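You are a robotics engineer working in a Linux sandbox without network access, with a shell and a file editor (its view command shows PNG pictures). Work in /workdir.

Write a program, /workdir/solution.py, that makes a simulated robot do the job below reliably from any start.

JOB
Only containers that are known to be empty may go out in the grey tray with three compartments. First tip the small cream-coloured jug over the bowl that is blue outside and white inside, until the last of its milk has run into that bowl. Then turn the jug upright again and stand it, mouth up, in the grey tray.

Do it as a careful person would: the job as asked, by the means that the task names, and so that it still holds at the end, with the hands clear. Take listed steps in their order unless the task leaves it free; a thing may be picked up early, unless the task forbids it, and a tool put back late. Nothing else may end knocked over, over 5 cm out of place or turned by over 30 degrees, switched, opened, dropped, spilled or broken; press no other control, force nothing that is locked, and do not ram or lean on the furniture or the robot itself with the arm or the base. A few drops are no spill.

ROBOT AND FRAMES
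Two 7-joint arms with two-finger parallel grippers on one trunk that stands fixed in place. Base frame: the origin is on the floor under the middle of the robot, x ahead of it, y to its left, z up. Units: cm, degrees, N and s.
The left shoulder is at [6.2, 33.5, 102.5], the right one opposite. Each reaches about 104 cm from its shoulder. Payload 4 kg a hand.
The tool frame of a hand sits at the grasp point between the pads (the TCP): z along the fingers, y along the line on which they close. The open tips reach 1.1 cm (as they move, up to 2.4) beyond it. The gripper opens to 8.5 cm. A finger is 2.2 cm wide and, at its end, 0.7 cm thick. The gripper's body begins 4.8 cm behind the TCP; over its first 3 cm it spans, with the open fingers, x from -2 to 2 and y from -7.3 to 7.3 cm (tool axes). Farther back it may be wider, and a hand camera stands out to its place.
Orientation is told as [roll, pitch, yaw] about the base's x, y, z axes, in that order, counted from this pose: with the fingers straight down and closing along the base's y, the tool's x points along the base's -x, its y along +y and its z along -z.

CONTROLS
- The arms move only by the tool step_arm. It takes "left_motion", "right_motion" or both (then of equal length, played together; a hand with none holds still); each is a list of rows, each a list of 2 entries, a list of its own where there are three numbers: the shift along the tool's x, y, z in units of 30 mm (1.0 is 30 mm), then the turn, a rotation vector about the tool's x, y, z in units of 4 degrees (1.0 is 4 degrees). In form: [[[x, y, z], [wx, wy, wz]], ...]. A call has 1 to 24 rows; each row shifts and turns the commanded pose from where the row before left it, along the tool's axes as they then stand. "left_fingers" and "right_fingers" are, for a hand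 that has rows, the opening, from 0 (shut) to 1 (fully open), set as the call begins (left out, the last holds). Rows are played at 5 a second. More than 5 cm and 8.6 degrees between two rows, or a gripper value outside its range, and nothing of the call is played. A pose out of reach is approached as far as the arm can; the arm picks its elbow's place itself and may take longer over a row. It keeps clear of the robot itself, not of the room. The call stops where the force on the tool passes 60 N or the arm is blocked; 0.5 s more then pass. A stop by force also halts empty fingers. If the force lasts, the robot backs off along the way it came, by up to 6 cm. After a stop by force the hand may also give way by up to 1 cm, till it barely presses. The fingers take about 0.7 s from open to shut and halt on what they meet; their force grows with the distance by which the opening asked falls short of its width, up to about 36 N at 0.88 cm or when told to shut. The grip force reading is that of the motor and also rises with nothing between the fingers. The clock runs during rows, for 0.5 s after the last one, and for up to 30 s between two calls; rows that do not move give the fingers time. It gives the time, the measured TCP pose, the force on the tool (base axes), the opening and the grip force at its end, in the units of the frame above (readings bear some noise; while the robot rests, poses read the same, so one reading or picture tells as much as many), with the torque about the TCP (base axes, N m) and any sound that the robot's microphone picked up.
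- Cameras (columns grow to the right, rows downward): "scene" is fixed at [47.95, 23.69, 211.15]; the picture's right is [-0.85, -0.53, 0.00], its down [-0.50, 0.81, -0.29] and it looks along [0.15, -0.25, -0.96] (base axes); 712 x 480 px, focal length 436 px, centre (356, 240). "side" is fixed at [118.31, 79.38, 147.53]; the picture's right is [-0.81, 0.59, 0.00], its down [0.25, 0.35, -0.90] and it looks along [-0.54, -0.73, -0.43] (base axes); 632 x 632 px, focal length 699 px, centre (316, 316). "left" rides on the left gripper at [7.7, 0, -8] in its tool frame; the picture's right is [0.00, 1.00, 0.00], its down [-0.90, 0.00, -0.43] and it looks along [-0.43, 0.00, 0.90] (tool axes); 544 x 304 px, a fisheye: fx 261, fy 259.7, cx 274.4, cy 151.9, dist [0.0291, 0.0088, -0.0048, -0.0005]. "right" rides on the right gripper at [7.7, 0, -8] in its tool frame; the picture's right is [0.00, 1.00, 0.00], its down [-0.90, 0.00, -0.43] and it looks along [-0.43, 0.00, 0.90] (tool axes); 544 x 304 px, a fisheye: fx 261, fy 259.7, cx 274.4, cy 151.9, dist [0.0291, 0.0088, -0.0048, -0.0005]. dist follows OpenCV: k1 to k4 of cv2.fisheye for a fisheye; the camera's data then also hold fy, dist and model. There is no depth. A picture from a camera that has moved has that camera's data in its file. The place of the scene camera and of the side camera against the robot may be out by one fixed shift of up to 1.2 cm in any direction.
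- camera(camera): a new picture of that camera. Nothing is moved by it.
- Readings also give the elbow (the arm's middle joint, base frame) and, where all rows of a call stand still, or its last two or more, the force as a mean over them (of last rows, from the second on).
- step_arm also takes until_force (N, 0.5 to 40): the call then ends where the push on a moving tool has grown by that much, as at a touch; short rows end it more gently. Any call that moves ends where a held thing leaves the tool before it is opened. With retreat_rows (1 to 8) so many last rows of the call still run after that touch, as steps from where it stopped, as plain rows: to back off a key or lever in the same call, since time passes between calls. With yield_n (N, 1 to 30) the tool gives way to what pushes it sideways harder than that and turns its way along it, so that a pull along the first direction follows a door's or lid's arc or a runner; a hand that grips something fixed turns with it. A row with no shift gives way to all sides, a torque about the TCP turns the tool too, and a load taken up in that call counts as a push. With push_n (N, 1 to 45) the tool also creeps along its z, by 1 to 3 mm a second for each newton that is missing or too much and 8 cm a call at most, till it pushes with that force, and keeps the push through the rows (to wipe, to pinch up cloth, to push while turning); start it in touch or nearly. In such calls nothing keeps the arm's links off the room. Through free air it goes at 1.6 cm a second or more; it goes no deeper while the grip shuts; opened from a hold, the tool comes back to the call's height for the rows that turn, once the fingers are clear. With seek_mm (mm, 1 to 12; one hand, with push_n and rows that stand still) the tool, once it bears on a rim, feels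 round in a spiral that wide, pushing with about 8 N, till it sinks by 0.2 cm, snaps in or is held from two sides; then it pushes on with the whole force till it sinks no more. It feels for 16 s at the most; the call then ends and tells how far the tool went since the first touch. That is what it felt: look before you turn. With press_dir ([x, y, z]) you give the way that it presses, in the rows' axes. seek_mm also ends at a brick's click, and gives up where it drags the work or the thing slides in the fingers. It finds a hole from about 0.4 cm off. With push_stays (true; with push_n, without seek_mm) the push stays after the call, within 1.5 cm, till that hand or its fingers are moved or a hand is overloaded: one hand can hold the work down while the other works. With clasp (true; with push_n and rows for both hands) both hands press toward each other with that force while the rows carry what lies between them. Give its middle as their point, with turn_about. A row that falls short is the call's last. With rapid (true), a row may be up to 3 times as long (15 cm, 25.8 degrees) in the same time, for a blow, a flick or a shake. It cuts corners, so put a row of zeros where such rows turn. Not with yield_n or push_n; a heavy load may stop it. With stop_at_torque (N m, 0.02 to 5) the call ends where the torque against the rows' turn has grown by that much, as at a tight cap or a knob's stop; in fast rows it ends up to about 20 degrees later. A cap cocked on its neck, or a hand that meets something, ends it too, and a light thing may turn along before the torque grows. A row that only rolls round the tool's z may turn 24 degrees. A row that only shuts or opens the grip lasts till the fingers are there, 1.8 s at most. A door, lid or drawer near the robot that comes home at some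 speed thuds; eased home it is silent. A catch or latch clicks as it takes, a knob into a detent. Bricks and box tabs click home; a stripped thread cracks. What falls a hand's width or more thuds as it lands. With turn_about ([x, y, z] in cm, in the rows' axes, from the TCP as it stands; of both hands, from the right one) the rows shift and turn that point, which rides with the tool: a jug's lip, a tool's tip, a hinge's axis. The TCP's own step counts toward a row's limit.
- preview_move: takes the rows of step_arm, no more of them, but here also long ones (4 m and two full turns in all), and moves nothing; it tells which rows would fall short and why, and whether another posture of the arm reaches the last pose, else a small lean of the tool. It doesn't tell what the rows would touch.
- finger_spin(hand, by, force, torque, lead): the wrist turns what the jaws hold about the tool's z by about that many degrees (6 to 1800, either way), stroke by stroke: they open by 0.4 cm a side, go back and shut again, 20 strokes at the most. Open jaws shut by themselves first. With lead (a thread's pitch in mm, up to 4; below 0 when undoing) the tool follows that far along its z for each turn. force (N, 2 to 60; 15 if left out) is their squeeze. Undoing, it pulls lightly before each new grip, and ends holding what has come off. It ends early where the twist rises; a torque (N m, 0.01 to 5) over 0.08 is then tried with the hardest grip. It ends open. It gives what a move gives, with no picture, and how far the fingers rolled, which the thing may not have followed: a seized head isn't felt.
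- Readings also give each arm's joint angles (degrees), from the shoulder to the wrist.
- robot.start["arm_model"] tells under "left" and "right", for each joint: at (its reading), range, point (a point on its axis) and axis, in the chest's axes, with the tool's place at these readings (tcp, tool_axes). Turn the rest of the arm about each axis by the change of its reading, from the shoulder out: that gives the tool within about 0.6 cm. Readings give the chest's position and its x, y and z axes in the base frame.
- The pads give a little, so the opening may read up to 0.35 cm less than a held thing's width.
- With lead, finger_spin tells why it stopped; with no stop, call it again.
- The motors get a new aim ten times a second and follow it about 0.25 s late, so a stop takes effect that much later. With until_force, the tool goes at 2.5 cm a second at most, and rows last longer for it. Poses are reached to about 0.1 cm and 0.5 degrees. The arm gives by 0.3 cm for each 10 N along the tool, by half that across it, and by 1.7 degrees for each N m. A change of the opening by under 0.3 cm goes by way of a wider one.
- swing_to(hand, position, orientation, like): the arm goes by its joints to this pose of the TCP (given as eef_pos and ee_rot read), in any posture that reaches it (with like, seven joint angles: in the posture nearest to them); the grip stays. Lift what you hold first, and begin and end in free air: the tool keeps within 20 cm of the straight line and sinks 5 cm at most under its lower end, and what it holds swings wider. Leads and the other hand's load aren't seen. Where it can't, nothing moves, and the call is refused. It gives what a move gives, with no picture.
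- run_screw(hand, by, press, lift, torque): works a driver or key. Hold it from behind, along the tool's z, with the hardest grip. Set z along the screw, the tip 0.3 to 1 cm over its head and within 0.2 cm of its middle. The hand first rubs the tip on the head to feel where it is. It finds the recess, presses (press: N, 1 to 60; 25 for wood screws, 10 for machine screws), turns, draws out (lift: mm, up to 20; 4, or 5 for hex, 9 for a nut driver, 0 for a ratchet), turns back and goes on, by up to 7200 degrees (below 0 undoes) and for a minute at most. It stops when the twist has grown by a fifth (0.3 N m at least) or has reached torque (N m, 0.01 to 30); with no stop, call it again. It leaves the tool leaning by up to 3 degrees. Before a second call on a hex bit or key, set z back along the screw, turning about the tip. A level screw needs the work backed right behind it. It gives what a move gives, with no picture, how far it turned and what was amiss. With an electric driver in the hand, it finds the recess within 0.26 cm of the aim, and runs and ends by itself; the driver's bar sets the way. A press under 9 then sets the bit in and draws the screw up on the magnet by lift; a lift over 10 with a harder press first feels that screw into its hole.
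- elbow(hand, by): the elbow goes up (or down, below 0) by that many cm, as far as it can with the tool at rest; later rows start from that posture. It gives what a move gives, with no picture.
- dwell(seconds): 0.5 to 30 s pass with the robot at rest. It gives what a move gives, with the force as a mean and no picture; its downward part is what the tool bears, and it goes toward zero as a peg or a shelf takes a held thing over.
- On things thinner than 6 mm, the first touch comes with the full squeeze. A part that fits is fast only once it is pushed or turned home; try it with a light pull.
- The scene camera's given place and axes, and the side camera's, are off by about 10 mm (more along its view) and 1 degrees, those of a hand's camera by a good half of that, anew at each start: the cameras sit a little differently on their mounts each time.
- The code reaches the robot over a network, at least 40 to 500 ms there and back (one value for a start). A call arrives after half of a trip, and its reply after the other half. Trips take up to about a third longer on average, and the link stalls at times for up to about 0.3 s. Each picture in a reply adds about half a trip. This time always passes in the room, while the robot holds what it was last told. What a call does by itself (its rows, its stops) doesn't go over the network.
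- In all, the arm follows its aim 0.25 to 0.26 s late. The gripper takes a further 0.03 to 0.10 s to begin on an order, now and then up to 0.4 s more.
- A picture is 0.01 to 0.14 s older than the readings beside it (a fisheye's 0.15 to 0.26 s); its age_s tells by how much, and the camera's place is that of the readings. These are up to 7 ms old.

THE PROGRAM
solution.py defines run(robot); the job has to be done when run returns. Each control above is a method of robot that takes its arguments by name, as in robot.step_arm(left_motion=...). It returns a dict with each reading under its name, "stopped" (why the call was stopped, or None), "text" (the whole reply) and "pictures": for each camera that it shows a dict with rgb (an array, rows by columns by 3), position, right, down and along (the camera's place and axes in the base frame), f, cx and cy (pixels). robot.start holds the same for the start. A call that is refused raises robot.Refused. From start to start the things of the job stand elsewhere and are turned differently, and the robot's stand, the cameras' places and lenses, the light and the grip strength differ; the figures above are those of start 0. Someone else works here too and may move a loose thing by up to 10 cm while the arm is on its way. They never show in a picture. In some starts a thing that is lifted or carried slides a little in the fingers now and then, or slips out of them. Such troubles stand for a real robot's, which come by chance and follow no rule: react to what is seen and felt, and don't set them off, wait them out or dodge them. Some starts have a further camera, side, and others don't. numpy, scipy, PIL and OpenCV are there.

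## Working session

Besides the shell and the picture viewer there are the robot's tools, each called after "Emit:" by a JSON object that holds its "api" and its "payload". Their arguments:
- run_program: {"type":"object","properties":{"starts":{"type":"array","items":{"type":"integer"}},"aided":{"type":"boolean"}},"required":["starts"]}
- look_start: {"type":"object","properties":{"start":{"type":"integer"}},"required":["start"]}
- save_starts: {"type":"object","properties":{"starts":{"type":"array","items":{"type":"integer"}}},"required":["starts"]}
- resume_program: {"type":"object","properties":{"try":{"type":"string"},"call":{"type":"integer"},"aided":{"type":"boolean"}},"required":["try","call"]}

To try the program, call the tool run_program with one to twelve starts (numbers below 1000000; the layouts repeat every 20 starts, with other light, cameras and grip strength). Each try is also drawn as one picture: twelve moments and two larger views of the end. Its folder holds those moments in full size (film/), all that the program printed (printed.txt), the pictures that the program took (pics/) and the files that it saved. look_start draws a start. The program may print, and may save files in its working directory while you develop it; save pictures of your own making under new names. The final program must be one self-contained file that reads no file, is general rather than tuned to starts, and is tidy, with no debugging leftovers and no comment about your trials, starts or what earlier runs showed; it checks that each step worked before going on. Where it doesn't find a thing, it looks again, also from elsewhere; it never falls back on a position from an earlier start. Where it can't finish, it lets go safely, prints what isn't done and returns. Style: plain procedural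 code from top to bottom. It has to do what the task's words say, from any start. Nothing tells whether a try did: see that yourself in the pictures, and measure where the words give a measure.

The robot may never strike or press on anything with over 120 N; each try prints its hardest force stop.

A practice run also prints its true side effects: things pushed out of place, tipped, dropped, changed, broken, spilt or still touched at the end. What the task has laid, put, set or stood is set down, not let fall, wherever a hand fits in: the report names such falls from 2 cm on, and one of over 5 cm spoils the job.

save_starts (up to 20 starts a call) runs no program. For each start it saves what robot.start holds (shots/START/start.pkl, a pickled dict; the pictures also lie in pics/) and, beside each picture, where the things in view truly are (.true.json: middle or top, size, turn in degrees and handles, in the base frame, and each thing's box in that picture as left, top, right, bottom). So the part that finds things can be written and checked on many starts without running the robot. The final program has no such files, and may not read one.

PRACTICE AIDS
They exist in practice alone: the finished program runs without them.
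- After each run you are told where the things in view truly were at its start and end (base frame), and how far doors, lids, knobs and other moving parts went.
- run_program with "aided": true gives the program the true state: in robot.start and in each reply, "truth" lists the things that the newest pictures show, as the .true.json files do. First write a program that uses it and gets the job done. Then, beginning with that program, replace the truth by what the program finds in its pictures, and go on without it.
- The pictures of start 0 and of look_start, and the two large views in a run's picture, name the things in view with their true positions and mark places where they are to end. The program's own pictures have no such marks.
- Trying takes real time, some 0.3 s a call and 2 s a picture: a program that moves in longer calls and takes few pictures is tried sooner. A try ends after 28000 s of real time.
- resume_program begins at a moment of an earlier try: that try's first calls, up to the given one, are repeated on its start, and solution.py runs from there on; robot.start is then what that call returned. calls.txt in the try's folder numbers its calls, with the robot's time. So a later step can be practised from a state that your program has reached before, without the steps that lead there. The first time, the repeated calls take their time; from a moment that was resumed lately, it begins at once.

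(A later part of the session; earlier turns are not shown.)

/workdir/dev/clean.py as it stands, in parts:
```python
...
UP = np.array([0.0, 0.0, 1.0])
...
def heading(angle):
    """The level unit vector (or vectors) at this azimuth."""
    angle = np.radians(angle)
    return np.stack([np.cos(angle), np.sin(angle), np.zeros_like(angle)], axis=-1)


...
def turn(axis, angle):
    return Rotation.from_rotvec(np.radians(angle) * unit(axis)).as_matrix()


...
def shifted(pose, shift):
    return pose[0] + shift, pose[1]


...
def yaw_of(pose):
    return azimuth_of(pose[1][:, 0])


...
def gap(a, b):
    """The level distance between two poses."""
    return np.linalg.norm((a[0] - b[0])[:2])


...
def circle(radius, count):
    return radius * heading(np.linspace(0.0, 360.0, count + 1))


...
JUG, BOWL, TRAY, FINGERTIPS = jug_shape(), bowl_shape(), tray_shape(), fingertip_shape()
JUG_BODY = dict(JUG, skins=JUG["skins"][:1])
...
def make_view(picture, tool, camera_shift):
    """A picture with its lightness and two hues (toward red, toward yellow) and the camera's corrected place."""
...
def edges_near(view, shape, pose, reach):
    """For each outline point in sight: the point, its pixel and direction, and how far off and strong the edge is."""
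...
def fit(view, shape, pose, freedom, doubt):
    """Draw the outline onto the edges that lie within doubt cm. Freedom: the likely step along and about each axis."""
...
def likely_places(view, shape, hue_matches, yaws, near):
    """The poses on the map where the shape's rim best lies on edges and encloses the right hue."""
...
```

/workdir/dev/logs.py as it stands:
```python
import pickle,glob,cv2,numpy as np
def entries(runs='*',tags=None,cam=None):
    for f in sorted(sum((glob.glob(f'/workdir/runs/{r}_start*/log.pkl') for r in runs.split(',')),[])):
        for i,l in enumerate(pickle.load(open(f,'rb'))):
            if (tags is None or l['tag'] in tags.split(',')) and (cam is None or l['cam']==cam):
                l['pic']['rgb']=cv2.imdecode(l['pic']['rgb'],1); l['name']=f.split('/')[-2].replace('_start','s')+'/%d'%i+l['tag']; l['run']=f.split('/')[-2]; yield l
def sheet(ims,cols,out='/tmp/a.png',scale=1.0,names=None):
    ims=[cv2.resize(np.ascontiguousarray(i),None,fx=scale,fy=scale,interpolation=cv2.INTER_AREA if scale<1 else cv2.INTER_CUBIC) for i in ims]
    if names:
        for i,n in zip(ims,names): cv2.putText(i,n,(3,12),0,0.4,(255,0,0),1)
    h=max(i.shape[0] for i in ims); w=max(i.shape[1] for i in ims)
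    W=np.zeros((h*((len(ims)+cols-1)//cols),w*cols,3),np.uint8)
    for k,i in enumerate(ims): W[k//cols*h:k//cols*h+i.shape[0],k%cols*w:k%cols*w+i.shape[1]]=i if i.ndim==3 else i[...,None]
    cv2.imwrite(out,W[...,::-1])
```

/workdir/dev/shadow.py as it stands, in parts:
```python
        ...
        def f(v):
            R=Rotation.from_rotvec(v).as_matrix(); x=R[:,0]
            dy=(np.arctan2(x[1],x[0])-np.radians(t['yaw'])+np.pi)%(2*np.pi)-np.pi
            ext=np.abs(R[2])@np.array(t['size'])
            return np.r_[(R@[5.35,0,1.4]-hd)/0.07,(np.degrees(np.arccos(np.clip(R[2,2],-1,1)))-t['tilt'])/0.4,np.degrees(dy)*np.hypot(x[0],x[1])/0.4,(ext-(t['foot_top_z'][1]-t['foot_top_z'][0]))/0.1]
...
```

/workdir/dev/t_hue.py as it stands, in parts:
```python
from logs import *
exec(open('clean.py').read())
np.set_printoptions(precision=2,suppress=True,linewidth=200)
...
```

Emit:
{"api": "run_program", "payload": {"starts": [100,101,103,105,106,108,109,110,113,115,116,117]}}

```text
start 100: the program ran to its end; ended at 153 s after 66 calls; force stops 0; side effects: none; picture: runs/015_start100/film.png
truly, at the start (base frame, cm): milk jug middle [88.9, -5.3, 96.0], turned 93.0 degrees; clean cereal bowl middle [74.2, -37.0, 94.4], turned -28.0 degrees; cutlery tray middle [80.0, 30.0, 93.2], turned -90.0 degrees
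truly, at the end (base frame, cm): milk jug middle [83.2, 14.7, 96.4], turned 104.0 degrees; clean cereal bowl middle [74.2, -37.0, 94.4], turned -28.0 degrees; cutlery tray middle [80.0, 30.0, 93.2], turned -90.0 degrees
truly, parts that move: left rack release button slides from 0 (shut) to 3 (open) mm: -0 at the start, -0 to -0 on the way, -0 at the end; cutlery drawer slides from 0 (shut) to 420 (open) mm: 0 at the start, 0 to 0 on the way, 0 at the end; bowl drawer slides from 0 (shut) to 420 (open) mm: 0 at the start, 0 to 0 on the way, 0 at the end; left folding tine row turns from 0 (shut) to 68 (open) degrees: 0 at the start, 0 to 0 on the way, 0 at the end
Done: the milk is in the bowl and the jug stands in the tray.

start 101: the program ran to its end; ended at 112 s after 54 calls; force stops 0; side effects: none; picture: runs/015_start101/film.png
truly, at the start (base frame, cm): milk jug middle [84.9, -8.5, 96.0], turned -71.0 degrees; clean cereal bowl middle [78.7, -28.2, 94.4], turned -52.0 degrees; cutlery tray middle [80.0, 25.0, 93.2], turned -90.0 degrees
truly, at the end (base frame, cm): milk jug middle [82.9, 24.5, 96.5], turned -65.0 degrees; clean cereal bowl middle [78.7, -28.2, 94.4], turned -52.0 degrees; cutlery tray middle [80.0, 25.0, 93.2], turned -90.0 degrees
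truly, parts that move: cutlery drawer slides from 0 (shut) to 420 (open) mm: 0 at the start, 0 to 0 on the way, 0 at the end; left rack release button slides from 0 (shut) to 3 (open) mm: -0 at the start, -0 to -0 on the way, -0 at the end; bowl drawer slides from 0 (shut) to 420 (open) mm: 0 at the start, 0 to 0 on the way, 0 at the end; left folding tine row turns from 0 (shut) to 68 (open) degrees: 0 at the start, 0 to 0 on the way, 0 at the end; top kitchen unit drawer slides from 0 (shut) to 573 (open) mm: 0 at the start, 0 to 0 on the way, 0 at the end
Done: the milk is in the bowl and the jug stands in the tray.

start 103: the program ran to its end; ended at 131 s after 55 calls; force stops 0; side effects: none; picture: runs/015_start103/film.png
truly, at the start (base frame, cm): milk jug middle [89.0, -13.0, 96.0], turned -94.0 degrees; clean cereal bowl middle [85.6, -35.5, 94.4], turned -63.0 degrees; cutlery tray middle [80.0, 20.0, 93.2], turned -90.0 degrees
truly, at the end (base frame, cm): milk jug middle [84.5, 18.4, 96.4], turned -84.0 degrees; clean cereal bowl middle [85.6, -35.5, 94.4], turned -63.0 degrees; cutlery tray middle [80.0, 20.0, 93.2], turned -90.0 degrees
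truly, parts that move: cutlery drawer slides from 0 (shut) to 420 (open) mm: 0 at the start, 0 to 0 on the way, 0 at the end; bowl drawer slides from 0 (shut) to 420 (open) mm: 0 at the start, 0 to 0 on the way, 0 at the end; top kitchen unit drawer slides from 0 (shut) to 573 (open) mm: 0 at the start, 0 to 0 on the way, 0 at the end
Done: the milk is in the bowl and the jug stands in the tray.

start 105: the program ran to its end; ended at 156 s after 62 calls; force stops 0; side effects: none; picture: runs/015_start105/film.png
truly, at the start (base frame, cm): milk jug middle [78.2, -11.8, 96.0], turned -128.0 degrees; clean cereal bowl middle [76.1, -42.0, 94.4], turned -50.0 degrees; cutlery tray middle [81.1, 25.8, 93.0], turned 92.0 degrees
truly, at the end (base frame, cm): milk jug middle [86.4, 9.6, 96.3], turned -81.0 degrees; clean cereal bowl middle [76.1, -42.0, 94.4], turned -50.0 degrees; cutlery tray middle [81.1, 25.8, 93.0], turned 92.0 degrees
truly, parts that move: cutlery drawer slides from 0 (shut) to 420 (open) mm: 0 at the start, 0 to 0 on the way, 0 at the end; left rack release button slides from 0 (shut) to 3 (open) mm: -0 at the start, -0 to -0 on the way, -0 at the end; left folding tine row turns from 0 (shut) to 68 (open) degrees: 0 at the start, 0 to 0 on the way, 0 at the end; bowl drawer slides from 0 (shut) to 420 (open) mm: 0 at the start, 0 to 0 on the way, 0 at the end
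Done: the milk is in the bowl and the jug stands in the tray.

start 106: the program ran to its end; ended at 127 s after 55 calls; force stops 0; side effects: none; picture: runs/015_start106/film.png
truly, at the start (base frame, cm): milk jug middle [67.7, -7.9, 96.0], turned 96.0 degrees; clean cereal bowl middle [78.4, -35.9, 94.4], turned -55.0 degrees; cutlery tray middle [76.2, 28.5, 93.0], turned 88.0 degrees
truly, at the end (base frame, cm): milk jug middle [78.1, 30.0, 96.3], turned 112.0 degrees; clean cereal bowl middle [78.4, -35.9, 94.4], turned -55.0 degrees; cutlery tray middle [76.2, 28.5, 93.0], turned 88.0 degrees
truly, parts that move: left rack release button slides from 0 (shut) to 3 (open) mm: -0 at the start, -0 to -0 on the way, -0 at the end; cutlery drawer slides from 0 (shut) to 420 (open) mm: 0 at the start, 0 to 0 on the way, 0 at the end; top kitchen unit drawer slides from 0 (shut) to 573 (open) mm: 0 at the start, 0 to 0 on the way, 0 at the end
Done: the milk is in the bowl and the jug stands in the tray.

start 108: the program ran to its end; ended at 153 s after 61 calls; force stops 0; side effects: none; picture: runs/015_start108/film.png
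truly, at the start (base frame, cm): milk jug middle [88.5, -21.1, 96.0], turned -63.0 degrees; clean cereal bowl middle [83.6, -40.6, 94.4], turned -103.0 degrees; cutlery tray middle [80.0, 30.0, 93.2], turned -90.0 degrees
truly, at the end (base frame, cm): milk jug middle [82.7, 13.3, 96.3], turned -75.0 degrees; clean cereal bowl middle [83.6, -40.6, 94.4], turned -103.0 degrees; cutlery tray middle [80.0, 30.0, 93.2], turned -90.0 degrees
truly, parts that move: cutlery drawer slides from 0 (shut) to 420 (open) mm: 0 at the start, 0 to 0 on the way, 0 at the end; left rack release button slides from 0 (shut) to 3 (open) mm: -0 at the start, -0 to -0 on the way, -0 at the end; left folding tine row turns from 0 (shut) to 68 (open) degrees: 0 at the start, 0 to 0 on the way, 0 at the end; bowl drawer slides from 0 (shut) to 420 (open) mm: 0 at the start, 0 to 0 on the way, 0 at the end
Done: the milk is in the bowl and the jug stands in the tray.

start 109: the program ran to its end; ended at 133 s after 55 calls; force stops 0; side effects: none; picture: runs/015_start109/film.png
truly, at the start (base frame, cm): milk jug middle [74.0, -11.5, 96.0], turned 87.0 degrees; clean cereal bowl middle [78.6, -39.1, 94.4], turned 84.0 degrees; cutlery tray middle [80.0, 25.0, 93.2], turned -90.0 degrees
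truly, at the end (base frame, cm): milk jug middle [79.9, 27.0, 96.5], turned 117.0 degrees; clean cereal bowl middle [78.6, -39.1, 94.4], turned 84.0 degrees; cutlery tray middle [80.0, 25.0, 93.2], turned -90.0 degrees
truly, parts that move: left rack release button slides from 0 (shut) to 3 (open) mm: -0 at the start, -0 to -0 on the way, -0 at the end; cutlery drawer slides from 0 (shut) to 420 (open) mm: 0 at the start, 0 to 0 on the way, 0 at the end; left folding tine row turns from 0 (shut) to 68 (open) degrees: 0 at the start, 0 to 0 on the way, 0 at the end; top kitchen unit drawer slides from 0 (shut) to 573 (open) mm: 0 at the start, 0 to 0 on the way, 0 at the end
Done: the milk is in the bowl and the jug stands in the tray.

start 110: the program ran to its end; ended at 123 s after 55 calls; force stops 0; side effects: none; picture: runs/015_start110/film.png
truly, at the start (base frame, cm): milk jug middle [78.1, -11.2, 96.0], turned 149.0 degrees; clean cereal bowl middle [92.9, -39.1, 94.4], turned -83.0 degrees; cutlery tray middle [85.0, 30.0, 93.2], turned -90.0 degrees
truly, at the end (base frame, cm): milk jug middle [88.0, 14.7, 96.4], turned 108.0 degrees; clean cereal bowl middle [92.9, -39.1, 94.4], turned -83.0 degrees; cutlery tray middle [85.0, 30.0, 93.2], turned -90.0 degrees
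truly, parts that move: left rack release button slides from 0 (shut) to 3 (open) mm: -0 at the start, -0 to -0 on the way, -0 at the end; left folding tine row turns from 0 (shut) to 68 (open) degrees: 0 at the start, 0 to 0 on the way, 0 at the end; cutlery drawer slides from 0 (shut) to 420 (open) mm: 0 at the start, 0 to 0 on the way, 0 at the end; bowl drawer slides from 0 (shut) to 420 (open) mm: 0 at the start, 0 to 0 on the way, 0 at the end
Done: the milk is in the bowl and the jug stands in the tray.

start 113: the program ran to its end; ended at 126 s after 56 calls; force stops 0; side effects: none; picture: runs/015_start113/film.png
truly, at the start (base frame, cm): milk jug middle [86.8, -8.3, 96.0], turned -34.0 degrees; clean cereal bowl middle [79.8, -45.0, 94.4], turned -178.0 degrees; cutlery tray middle [85.0, 25.0, 93.2], turned -90.0 degrees
truly, at the end (base frame, cm): milk jug middle [88.5, 9.4, 96.4], turned -78.0 degrees; clean cereal bowl middle [79.8, -45.0, 94.4], turned -178.0 degrees; cutlery tray middle [85.0, 25.0, 93.2], turned -90.0 degrees
truly, parts that move: cutlery drawer slides from 0 (shut) to 420 (open) mm: 0 at the start, 0 to 0 on the way, 0 at the end; left rack release button slides from 0 (shut) to 3 (open) mm: -0 at the start, -0 to -0 on the way, -0 at the end; bowl drawer slides from 0 (shut) to 420 (open) mm: 0 at the start, 0 to 0 on the way, 0 at the end; left folding tine row turns from 0 (shut) to 68 (open) degrees: 0 at the start, 0 to 0 on the way, 0 at the end
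Done: the milk is in the bowl and the jug stands in the tray.

start 115: the program ran to its end; ended at 133 s after 54 calls; force stops 0; side effects: none; picture: runs/015_start115/film.png
truly, at the start (base frame, cm): milk jug middle [73.7, -9.2, 96.0], turned -52.0 degrees; clean cereal bowl middle [86.9, -38.4, 94.4], turned 126.0 degrees; cutlery tray middle [85.0, 25.0, 93.2], turned -90.0 degrees
truly, at the end (base frame, cm): milk jug middle [89.9, 8.9, 96.3], turned -74.0 degrees; clean cereal bowl middle [86.9, -38.4, 94.4], turned 126.0 degrees; cutlery tray middle [85.0, 25.0, 93.2], turned -90.0 degrees
truly, parts that move: left rack release button slides from 0 (shut) to 3 (open) mm: -0 at the start, -0 to -0 on the way, -0 at the end; cutlery drawer slides from 0 (shut) to 420 (open) mm: 0 at the start, 0 to 0 on the way, 0 at the end; bowl drawer slides from 0 (shut) to 420 (open) mm: 0 at the start, 0 to 0 on the way, 0 at the end
Done: the milk is in the bowl and the jug stands in the tray.

start 116: the program ran to its end; ended at 142 s after 55 calls; force stops 0; side effects: none; picture: runs/015_start116/film.png
truly, at the start (base frame, cm): milk jug middle [81.1, -8.2, 96.0], turned 147.0 degrees; clean cereal bowl middle [81.0, -37.5, 94.4], turned 122.0 degrees; cutlery tray middle [78.7, 33.4, 93.0], turned 96.0 degrees
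truly, at the end (base frame, cm): milk jug middle [83.8, 20.2, 96.3], turned 108.0 degrees; clean cereal bowl middle [81.0, -37.5, 94.4], turned 122.0 degrees; cutlery tray middle [78.7, 33.4, 93.0], turned 96.0 degrees
truly, parts that move: left rack release button slides from 0 (shut) to 3 (open) mm: -0 at the start, -0 to -0 on the way, -0 at the end; cutlery drawer slides from 0 (shut) to 420 (open) mm: 0 at the start, 0 to 0 on the way, 0 at the end; left folding tine row turns from 0 (shut) to 68 (open) degrees: 0 at the start, 0 to 0 on the way, 0 at the end; bowl drawer slides from 0 (shut) to 420 (open) mm: 0 at the start, 0 to 0 on the way, 0 at the end
Done: the milk is in the bowl and the jug stands in the tray.

start 117: the program ran to its end; ended at 144 s after 61 calls; force stops 0; side effects: none; picture: runs/015_start117/film.png
truly, at the start (base frame, cm): milk jug middle [69.5, -9.5, 96.0], turned -90.0 degrees; clean cereal bowl middle [70.1, -29.6, 94.4], turned 109.0 degrees; cutlery tray middle [80.0, 30.0, 93.2], turned -90.0 degrees
truly, at the end (base frame, cm): milk jug middle [83.3, 12.6, 96.3], turned -80.0 degrees; clean cereal bowl middle [70.1, -29.6, 94.4], turned 109.0 degrees; cutlery tray middle [80.0, 30.0, 93.2], turned -90.0 degrees
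truly, parts that move: left rack release button slides from 0 (shut) to 3 (open) mm: -0 at the start, -0 to -0 on the way, -0 at the end; cutlery drawer slides from 0 (shut) to 420 (open) mm: 0 at the start, 0 to 0 on the way, 0 at the end; left folding tine row turns from 0 (shut) to 68 (open) degrees: 0 at the start, 0 to 0 on the way, 0 at the end; bowl drawer slides from 0 (shut) to 420 (open) mm: 0 at the start, 0 to 0 on the way, 0 at the end
Done: the milk is in the bowl and the jug stands in the tray.
```

View /workdir/runs/015_start100/film.png

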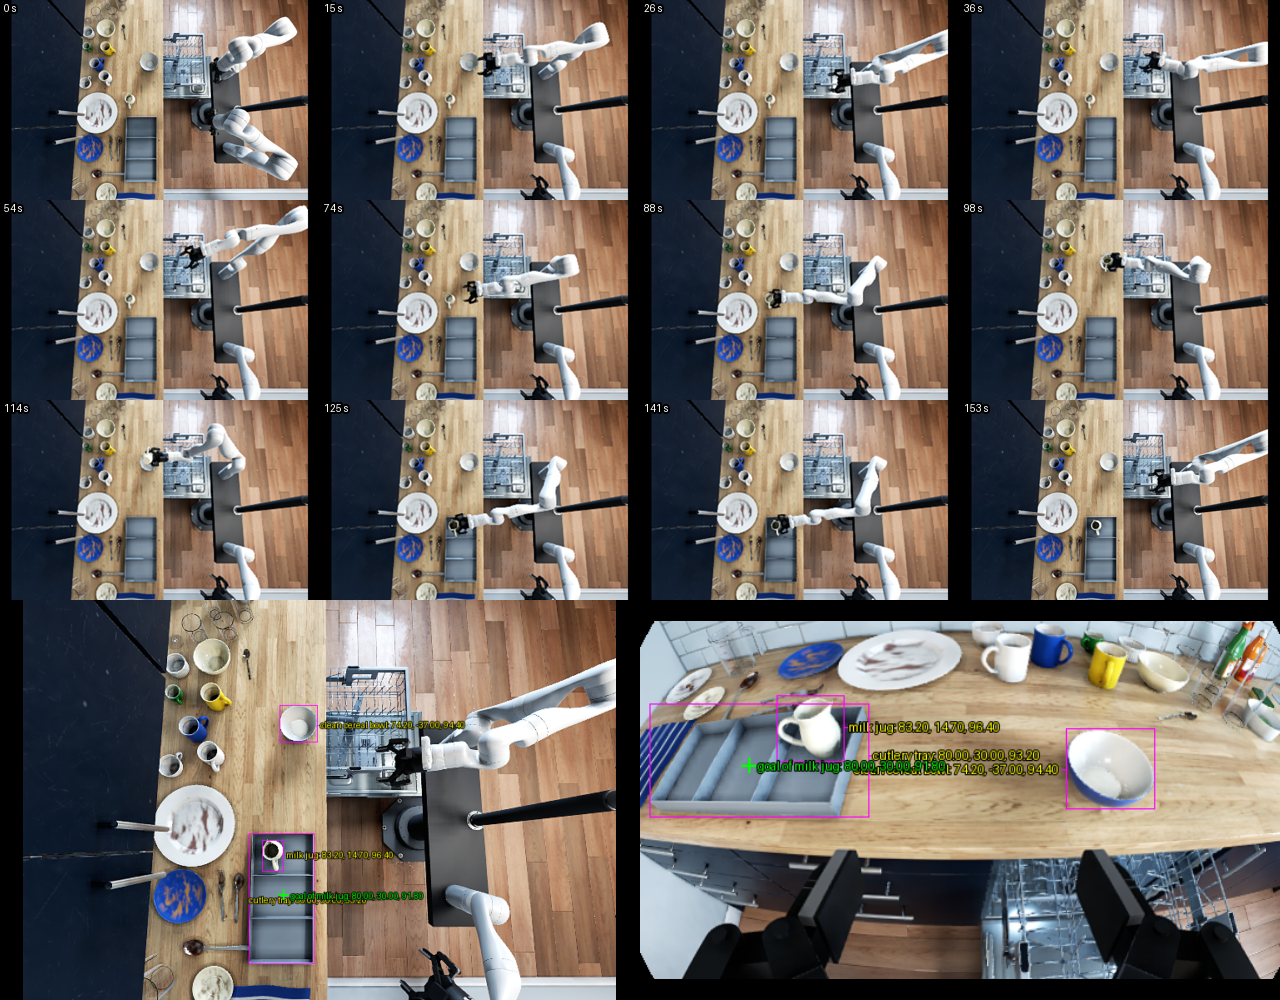

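```bash
cd /workdir/dev; ls ../runs/015_start100 ../runs/015_start100/film; cat > t_end.py <<'E'
import sys
from logs import *
ims=[];names=[]
for l in entries(sys.argv[1],tags='pour'):
    ims.append(l['pic']['rgb']); names.append(l['name'])
sheet(ims,3,names=names,scale=0.9,out='/tmp/b.png')
E
python t_end.py 015; cd ../runs; for f in 015_start*/notes.txt; do echo "== $f" $(grep -E "False|NONE|SHORT|REFUSED|slipped" $f | cut -c1-60 | tr '\n' ';') $(grep -o "ez=[0-9]*" $f | sort -t= -k2 -n | head -1) $(grep -o "w=[0-7][.0-9]*" $f | tr '\n' ' '); done
```

```text
../runs/015_start100:
calls.txt
film
film.png
log.pkl
notes.txt
pics
printed.txt
solution.py

../runs/015_start100/film:
00_0s.png
01_15s.png
02_26s.png
03_36s.png
04_54s.png
05_74s.png
06_88s.png
07_98s.png
08_114s.png
09_125s.png
10_141s.png
11_153s.png
== 015_start100/notes.txt find_jug 47/42/45 NONE; find_jug 39/22/33 NONE; find_jug none NONE; find_jug 38/31/31 NONE; SHORT [-0.1 -0.1 1.1] 0 [ 61 69 54 62 -11 0 -43]; ez=117 w=7.03 w=7.03 w=7.03 w=7.03 w=7.03
== 015_start101/notes.txt SHORT [0. 0. 1.1] 0 [ 52 69 33 42 -21 5 -9]; ez=117 w=6.98 w=6.98 w=6.94 w=6.94 w=6.94
== 015_start103/notes.txt SHORT [-0. -0.2 1.1] 0 [ 63 79 67 50 -13 3 -57]; ez=100 w=7.00 w=6.86 w=6.86 w=6.71 w=6.71
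== 015_start105/notes.txt SHORT [0.2 0.1 0.9] 0 [ 44 64 22 69 -22 -33 -6]; ez=115 w=6.72 w=6.72 w=6.72 w=6.64 w=6.64 w=6.64 w=6.64
== 015_start106/notes.txt SHORT [0.2 0. 1. ] 0 [ 49 69 5 40 -104 -24 88]; ez=118 w=7.02 w=7.02 w=7.02 w=7.02 w=7.02
== 015_start108/notes.txt SHORT [-0.1 -0. 1. ] 1 [ 21 64 -35 67 -36 -36 54]; find_tray 36/35/-99 NONE; find_tray none NONE; ez=121 w=6.80 w=6.80 w=6.80 w=6.72 w=6.72
== 015_start109/notes.txt SHORT [-0.1 -0. 1. ] 0 [ 65 85 86 44 -67 14 -13]; ez=106 w=6.84 w=6.67 w=6.67 w=6.64 w=6.64
== 015_start110/notes.txt SHORT [0. 0.1 1.1] 0 [ 59 82 80 49 -71 12 -4]; ez=107 w=7.06 w=7.06 w=7.06 w=6.74 w=6.74
== 015_start113/notes.txt find_bowl none NONE; SHORT [-0.1 0.2 1. ] 0 [ 33 62 0 60 -37 -22 26]; ez=113 w=6.71 w=6.71 w=6.71 w=6.71 w=6.71
== 015_start115/notes.txt SHORT [0.1 0.1 1.1] 0 [ 22 66 -26 53 -52 -26 69]; ez=119 w=7.03 w=7.03 w=7.03 w=7.03 w=7.03
== 015_start116/notes.txt find_bowl none NONE; SHORT [-0. 0.1 0.8] 1 [ 43 69 2 53 -52 -37 44]; ez=115 w=6.73 w=6.73 w=6.69 w=6.63 w=6.63
== 015_start117/notes.txt find_held_jug 13/10/11 NONE; find_held_jug 25/15/19 NONE; find_held_jug 25/8/21 NONE; find_held_jug 22/9/16 NONE; SHORT [ 0.1 -0.1 1.5] 0 [ 48 58 26 67 -14 -10 -10]; find_held_jug 22/10/19 NONE; ez=117 w=7.07 w=7.07 w=7.07 w=6.90 w=6.90
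```

View /tmp/b.png

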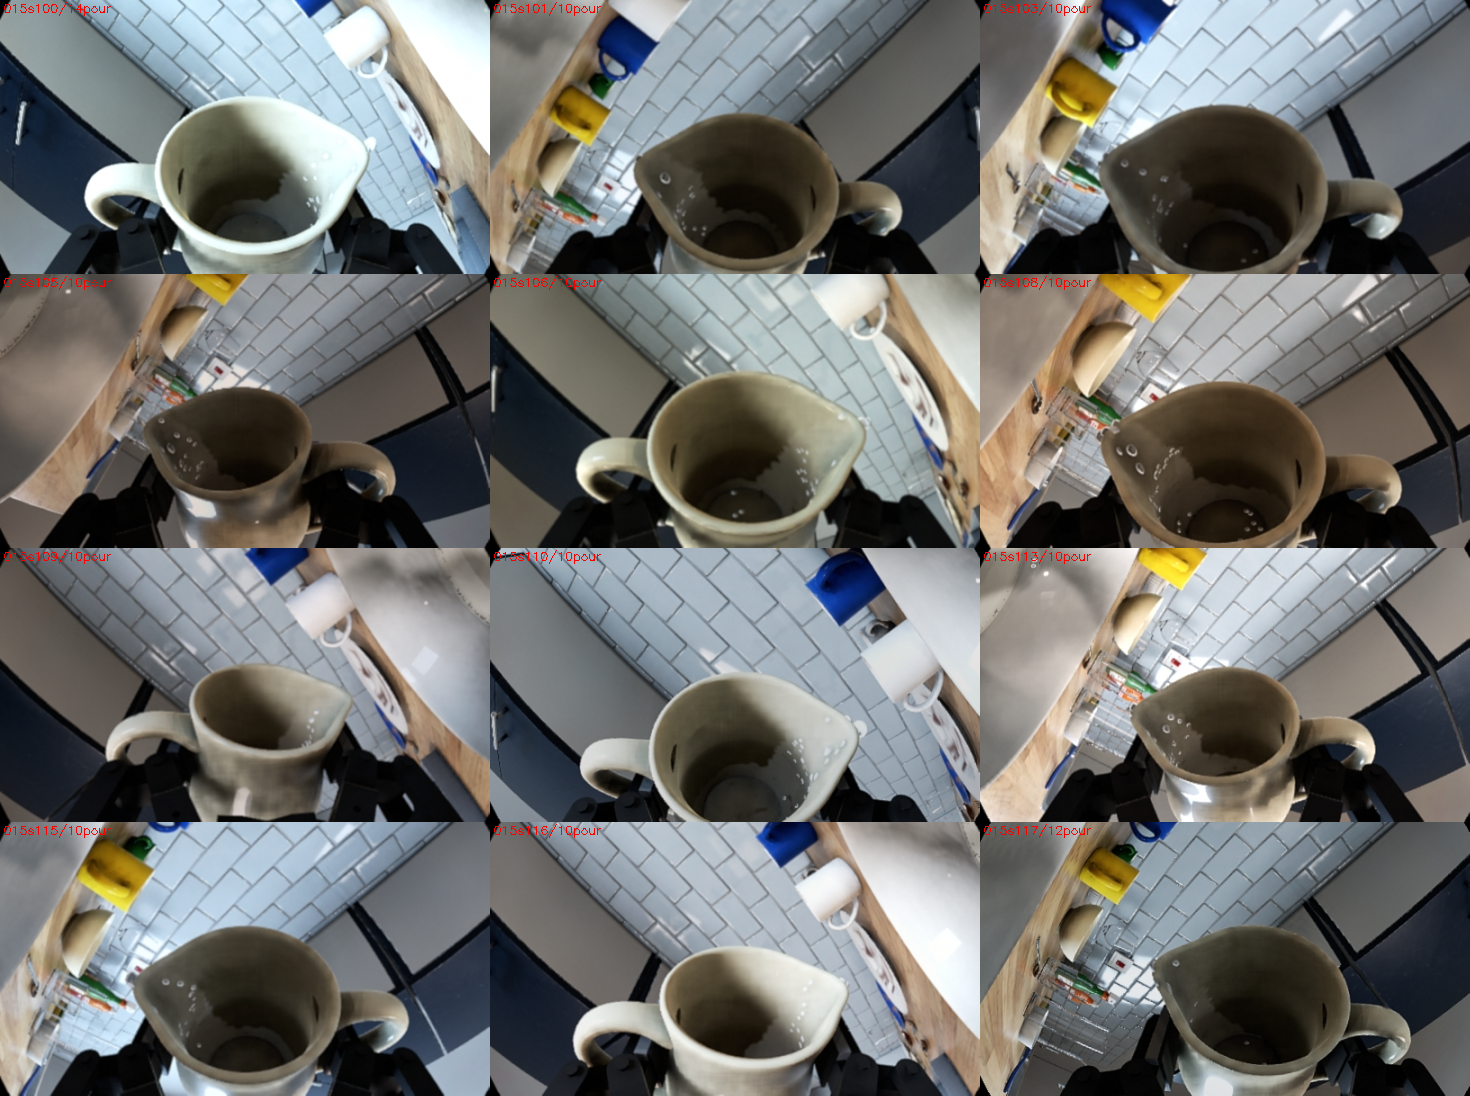

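```bash
cd /workdir/dev; cat > t_pre.py <<'E'
import re
from logs import *
ims=[];names=[]
want={'015_start100':(2,3,4,5,6),'015_start108':(14,15),'015_start117':(8,9,10,11,13,14)}
for l in entries('015'):
    i=int(re.search(r'/(\d+)',l['name']).group(1))
    if i in want.get(l['run'],()) and l['cam']=='right':
        ims.append(l['pic']['rgb']); names.append(l['name'])
sheet(ims,3,names=names,scale=0.9)
E
python t_pre.py; cut -c1-100 ../runs/015_start117/notes.txt | sed -n 6,50p
```

```text
 2 right t=24 w=8.54 g=0 q=[ 75  22  51  82  23  33 -48] ez=141 fz=-0.70
    find_camera_shift 25/-99/-99 [ 1.01 -0.67 -0.73]
 3 right t=31 w=8.54 g=0 q=[  2   3   4 100  -7  17   7] ez=145 fz=0.70
    find_camera_shift 51/-99/-99 [ 0.12 -1.1   0.41]
< calibrate_camera None
> survey
 4 right t=38 w=8.54 g=0 q=[-12 -15 -48 112  42  36 -66] ez=143 fz=0.40
    find_jug 129/46/97 at [69.5 -8.8 91. ] yaw -91
    find_bowl 67/4/-99 at [ 69.9 -30.7  91. ] yaw 0
    find_tray 80/44/-99 at [79.9 28.8 91. ] yaw 90
< survey True
 5 left t=46 w=8.54 g=0 q=[-12 -15 -48 112  42  36 -66] ez=143 fz=0.40
    find_tray 74/42/-99 at [79.4 30.9 91. ] yaw 90
> take_jug
 6 left t=56 w=8.54 g=0 q=[103  20  75 111  41  19 -73] ez=142 fz=0.10
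    find_tray 75/45/-99 at [79.3 30.9 91. ] yaw 90
 7 right t=59 w=8.54 g=0 q=[103  20  75 111  41  19 -73] ez=142 fz=-0.20
    find_bowl 73/-10/-99 at [ 69.7 -30.8  91. ] yaw 0
    find_jug 124/-99/74 at [69.3 -8.9 91. ] yaw -91
>> close_in
 8 right t=64 w=8.54 g=0 q=[ 88  63  84 123  27 -29 -86] ez=121 fz=0.60
    find_jug 122/-99/70 at [69.2 -8.9 91. ] yaw -90
 9 right t=71 w=8.54 g=0 q=[ 78  67  79 114  25 -31 -87] ez=118 fz=0.10
<< close_in True
 10 right t=77 w=7.07 g=34 q=[ 80  49  79 109  41 -18 -86] ez=130 fz=-2.80
    find_held_jug 13/10/11 NONE
< take_jug True
> pour
>> aim_at_bowl
 11 right t=85 w=7.07 g=35 q=[ 50  69  94 124  30 -66 -29] ez=117 fz=-2.50
    find_held_jug 25/15/19 NONE
    find_bowl 11/-2/-99 at [ 70.9 -30.   91. ] yaw 0
<< aim_at_bowl 10.371284996759814
  weight [0.4, -0.6, -1.6]
 12 right t=103 w=7.07 g=34 q=[ 50  62  64 125 -20 -71  86] ez=122 fz=-2.30
    find_held_jug 25/8/21 NONE
< pour True
> set_down
 13 right t=117 w=6.90 g=29 q=[ 48  55  27  65 -14  -4 -10] ez=126 fz=-2.90
    find_held_jug 22/9/16 NONE
 14 left t=119 w=6.90 g=29 q=[ 48  55  27  65 -14  -4 -10] ez=126 fz=-2.20
    find_tray 72/41/-99 at [79.4 30.9 91. ] yaw 90
  STOP step_arm stopped in row 20 (right hand): the force on the tool changed by as much as was aske
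  SHORT [ 0.1 -0.1  1.5] 0 [ 48  58  26  67 -14 -10 -10]
>> let_go
```

View /tmp/a.png

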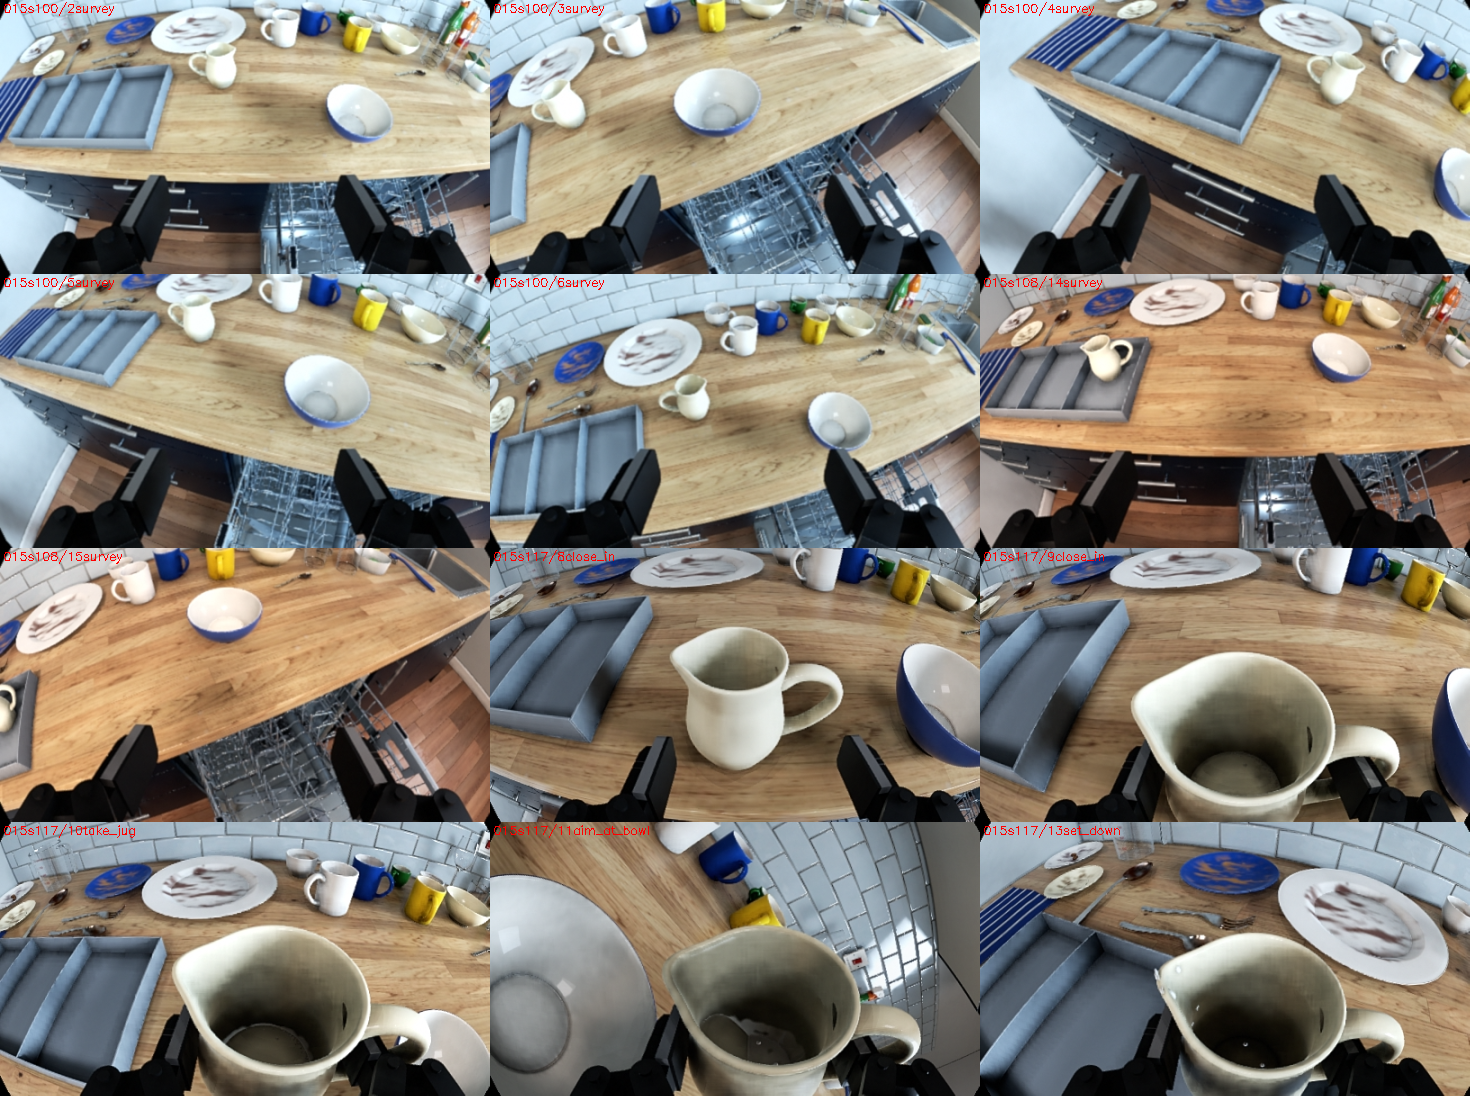

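```bash
cd /workdir/runs; for f in 01[1-5]_start*/notes.txt; do echo ${f%/*} $(grep find_camera_shift $f | sed 's/find_camera_shift//; s/\/-99//g'); done; sed -n 7,32p 015_start100/notes.txt | cut -c1-100
```

```text
011_start20 50 [0.69 0.27 0.05] 42 [0.67 0.28 0.03]
011_start22 42 [-0.08 0.22 0.09] 42 [-0.09 0.22 0.09]
011_start31 34 [ 0.65 -0.05 -0.57] 35 [ 0.75 -0.04 -0.54]
011_start38 51 [-0.68 0.46 1.03] 52 [-0.64 0.48 1.03]
012_start24 45/-4 [-0.24 0.61 1.21] 49 [-0.25 0.57 1.2 ]
012_start25 53 [-0.01 0.08 -0.05] 55 [-0. 0.11 -0.06]
012_start30 37 [-0.07 -0.04 -0.31] 42 [-0.06 -0.03 -0.34]
012_start32 55 [-0.95 0. 0.49] 55 [-0.95 0. 0.49]
012_start36 44 [ 0.4 0.05 -0.38] 43 [ 0.42 0.02 -0.38]
012_start39 39 [ 0.6 0. -0.71] 45 [ 0.64 -0.07 -0.69]
013_start42 53 [ 0.52 -0.13 -0.15] 53 [ 0.52 -0.16 -0.11]
013_start44 50 [ 0.37 -0.21 -0.32] 51 [ 0.38 -0.22 -0.33]
013_start45 47 [-0.37 -0.16 -0.88] 49 [-0.38 -0.14 -0.87]
013_start46 55 [-0.48 0.05 -0.14] 54 [-0.5 0.03 -0.13]
013_start50 42 [-0.59 -0.06 0.31] 46 [-0.66 -0.09 0.33]
013_start59 48 [0.03 0.03 0.85] 48/-0 [0.01 0.02 0.87]
014_start47 56 [0.36 0.06 0.5 ] 56 [0.36 0.05 0.49]
014_start48 45 [ 0.44 -0.83 0.6 ] 46 [ 0.45 -0.81 0.64]
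014_start51 49 [-0.45 0.46 -0.13] 52 [-0.45 0.48 -0.12]
014_start54 43 [-0.07 -0.15 0.05] 45 [-0.09 -0.16 0.04]
014_start57 52 [ 0.28 -0.35 0.79] 51 [ 0.25 -0.35 0.84]
014_start58 47 [0.1 0.25 0.34] 49 [0.11 0.23 0.29]
014_start64 55 [ 0.27 -0.02 -0.54] 54 [ 0.22 -0. -0.49]
014_start65 45 [ 0.38 -0.23 -0.61] 50 [ 0.39 -0.27 -0.66]
015_start100 55 [-0.51 -0.29 0.18] 55 [-0.49 -0.28 0.2 ]
015_start101 50 [-0. -0.18 0.12] 51 [-0.01 -0.15 0.09]
015_start103 39 [-0.83 0.09 0.93] 43 [-0.84 0.11 0.91]
015_start105 51 [-0.27 0.32 -0.26] 56 [-0.21 0.35 -0.25]
015_start106 54 [-0.51 -0.48 0.18] 49 [-0.58 -0.46 0.15]
015_start108 45 [-0.8 0.18 0.82] 34 [-0.79 0.19 0.94]
015_start109 49 [-0.21 -0.59 -0.87] 40 [-0.22 -0.59 -0.83]
015_start110 55 [ 0.62 -0.36 0.43] 53 [ 0.63 -0.39 0.44]
015_start113 30 [ 0.14 -0.01 -0.64] 31 [ 0.13 -0.05 -0.6 ]
015_start115 41 [-0.08 0.06 -0.14] 41 [-0.14 0.06 -0.15]
015_start116 53/8 [-0.32 -0.23 0.74] 54 [-0.32 -0.2 0.75]
015_start117 27/2 [-0.7 -0.44 1.44] 27 [-0.42 -0.68 1.15] 25 [ 1.01 -0.67 -0.73] 51 [ 0.12 -1.1 0.41]
> survey
 2 right t=27 w=8.53 g=0 q=[-21 -18 -53 112  35  32 -59] ez=143 fz=-0.40
    find_jug 47/42/45 NONE
    find_bowl 83/-1/-99 at [ 74.2 -37.3  91. ] yaw 0
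    find_tray 69/-99/-99 at [79.6 29.5 91. ] yaw 90
 3 right t=37 w=8.53 g=0 q=[-51 -19 -65 118  45  31 -77] ez=142 fz=0.00
    find_jug 39/22/33 NONE
 4 right t=46 w=8.53 g=0 q=[ 49   1   2 114  69  20 -79] ez=144 fz=-0.10
    find_jug none NONE
 5 right t=55 w=8.53 g=0 q=[ 34 -20  33 127 -23  12  37] ez=142 fz=0.10
    find_jug 38/31/31 NONE
 6 right t=65 w=8.53 g=0 q=[ 94  17  64  80  36  55 -63] ez=143 fz=0.20
    find_jug 142/44/98 at [88.8 -7.5 91. ] yaw 94
< survey True
 7 left t=69 w=8.53 g=0 q=[ 94  17  64  80  36  55 -63] ez=143 fz=-0.60
    find_tray 76/42/-99 at [80.2 29.5 91. ] yaw 90
> take_jug
 8 left t=75 w=8.53 g=0 q=[ 47  30  31  84  14  15 -34] ez=139 fz=0.20
    find_tray 76/41/-99 at [80.2 29.5 91. ] yaw 90
 9 right t=78 w=8.53 g=0 q=[ 47  30  31  84  14  15 -34] ez=139 fz=-0.20
    find_bowl 11/-4/-99 at [ 74.1 -37.4  91. ] yaw 0
    find_jug 138/-99/66 at [88.9 -7.3 91. ] yaw 93
>> close_in
 10 right t=82 w=8.53 g=0 q=[ 56  56  53  87   2 -12 -47] ez=125 fz=0.10
    find_jug 120/-99/62 at [89.  -7.2 91. ] yaw 92
 11 right t=89 w=8.53 g=0 q=[ 48  64  50  72   1  -6 -48] ez=121 fz=-0.10
```

```bash
cd /workdir/dev; cat > t_pre.py <<'E'
import re
from logs import *
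exec(open('clean.py').read())
np.set_printoptions(precision=2,suppress=True,linewidth=200)
T=(np.array([88.9,-5.3,91])-2*heading(93.),turn(UP,93.))
ims=[];names=[]
for l in entries('015'):
    if l['run']=='015_start100' and l['tag']=='survey' and len(ims)<10:
        v=make_view(l['pic'],l['tool'],l['shift'])
        for fr in ([1,1,0,0,0,10],[1,1,0.5,0,0,10]):
            s,q=max([fit(v,JUG,shifted(T,[dx,dy,0]),fr,0.8) for dx in(-1.5,0,1.5) for dy in (-1,0,1)],key=lambda f:f[0])
            print(l['name'],round(s),q[0]-T[0],round(yaw_of(q)))
            im=cv2.resize(l['pic']['rgb'],None,fx=4,fy=4,interpolation=cv2.INTER_CUBIC); im=cv2.copyMakeBorder(im,200,200,200,200,0)
            pts,px,ac,off,st=edges_near(v,JUG,q,5); px=px*4+200
            for w,o,t in zip(px,off,st): cv2.circle(im,tuple((w).astype(int)),1,(0,200,0) if abs(o)<1.6 and t>0.3 else (255,0,0) if t>0.3 else (0,0,255),-1)
            c=px.mean(0).astype(int); ims.append(im[c[1]-150:c[1]+170,c[0]-170:c[0]+170]); names.append('%s s=%.0f'%(l['name'],s))
        pl=likely_places(v,JUG,is_cream,[0.0],None); print('  rank',[(i,round(gap(p,q),1),round(fit(v,JUG_BODY,p,[1,1,0,0,0,0],0.8)[0])) for i,p in enumerate(pl) if gap(p,q)<2.5][:2])
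sheet(ims,4,names=names)
E
python t_pre.py
```

```text
015s100/2survey 128 [-0.33 -0.25  0.  ] 94
015s100/2survey 127 [-0.08 -0.2  -0.2 ] 94
  rank [(15, np.float64(0.1), 73)]
015s100/3survey 111 [-0.44 -0.34  0.  ] 93
015s100/3survey 111 [-0.32 -0.29 -0.09] 94
  rank [(22, np.float64(0.2), 62)]
015s100/4survey 116 [ 0.04 -0.13  0.  ] 94
015s100/4survey 117 [-0.35 -0.08  0.29] 94
  rank [(11, np.float64(1.1), 57)]
015s100/5survey 100 [-0.27 -0.35  0.  ] 93
015s100/5survey 101 [-0.3  -0.37  0.02] 93
  rank [(28, np.float64(0.3), 58), (99, np.float64(2.5), -15)]
015s100/6survey 141 [-0.18 -0.15  0.  ] 95
015s100/6survey 146 [-0.69 -0.19  0.6 ] 94
  rank [(0, np.float64(0.7), 83)]
```

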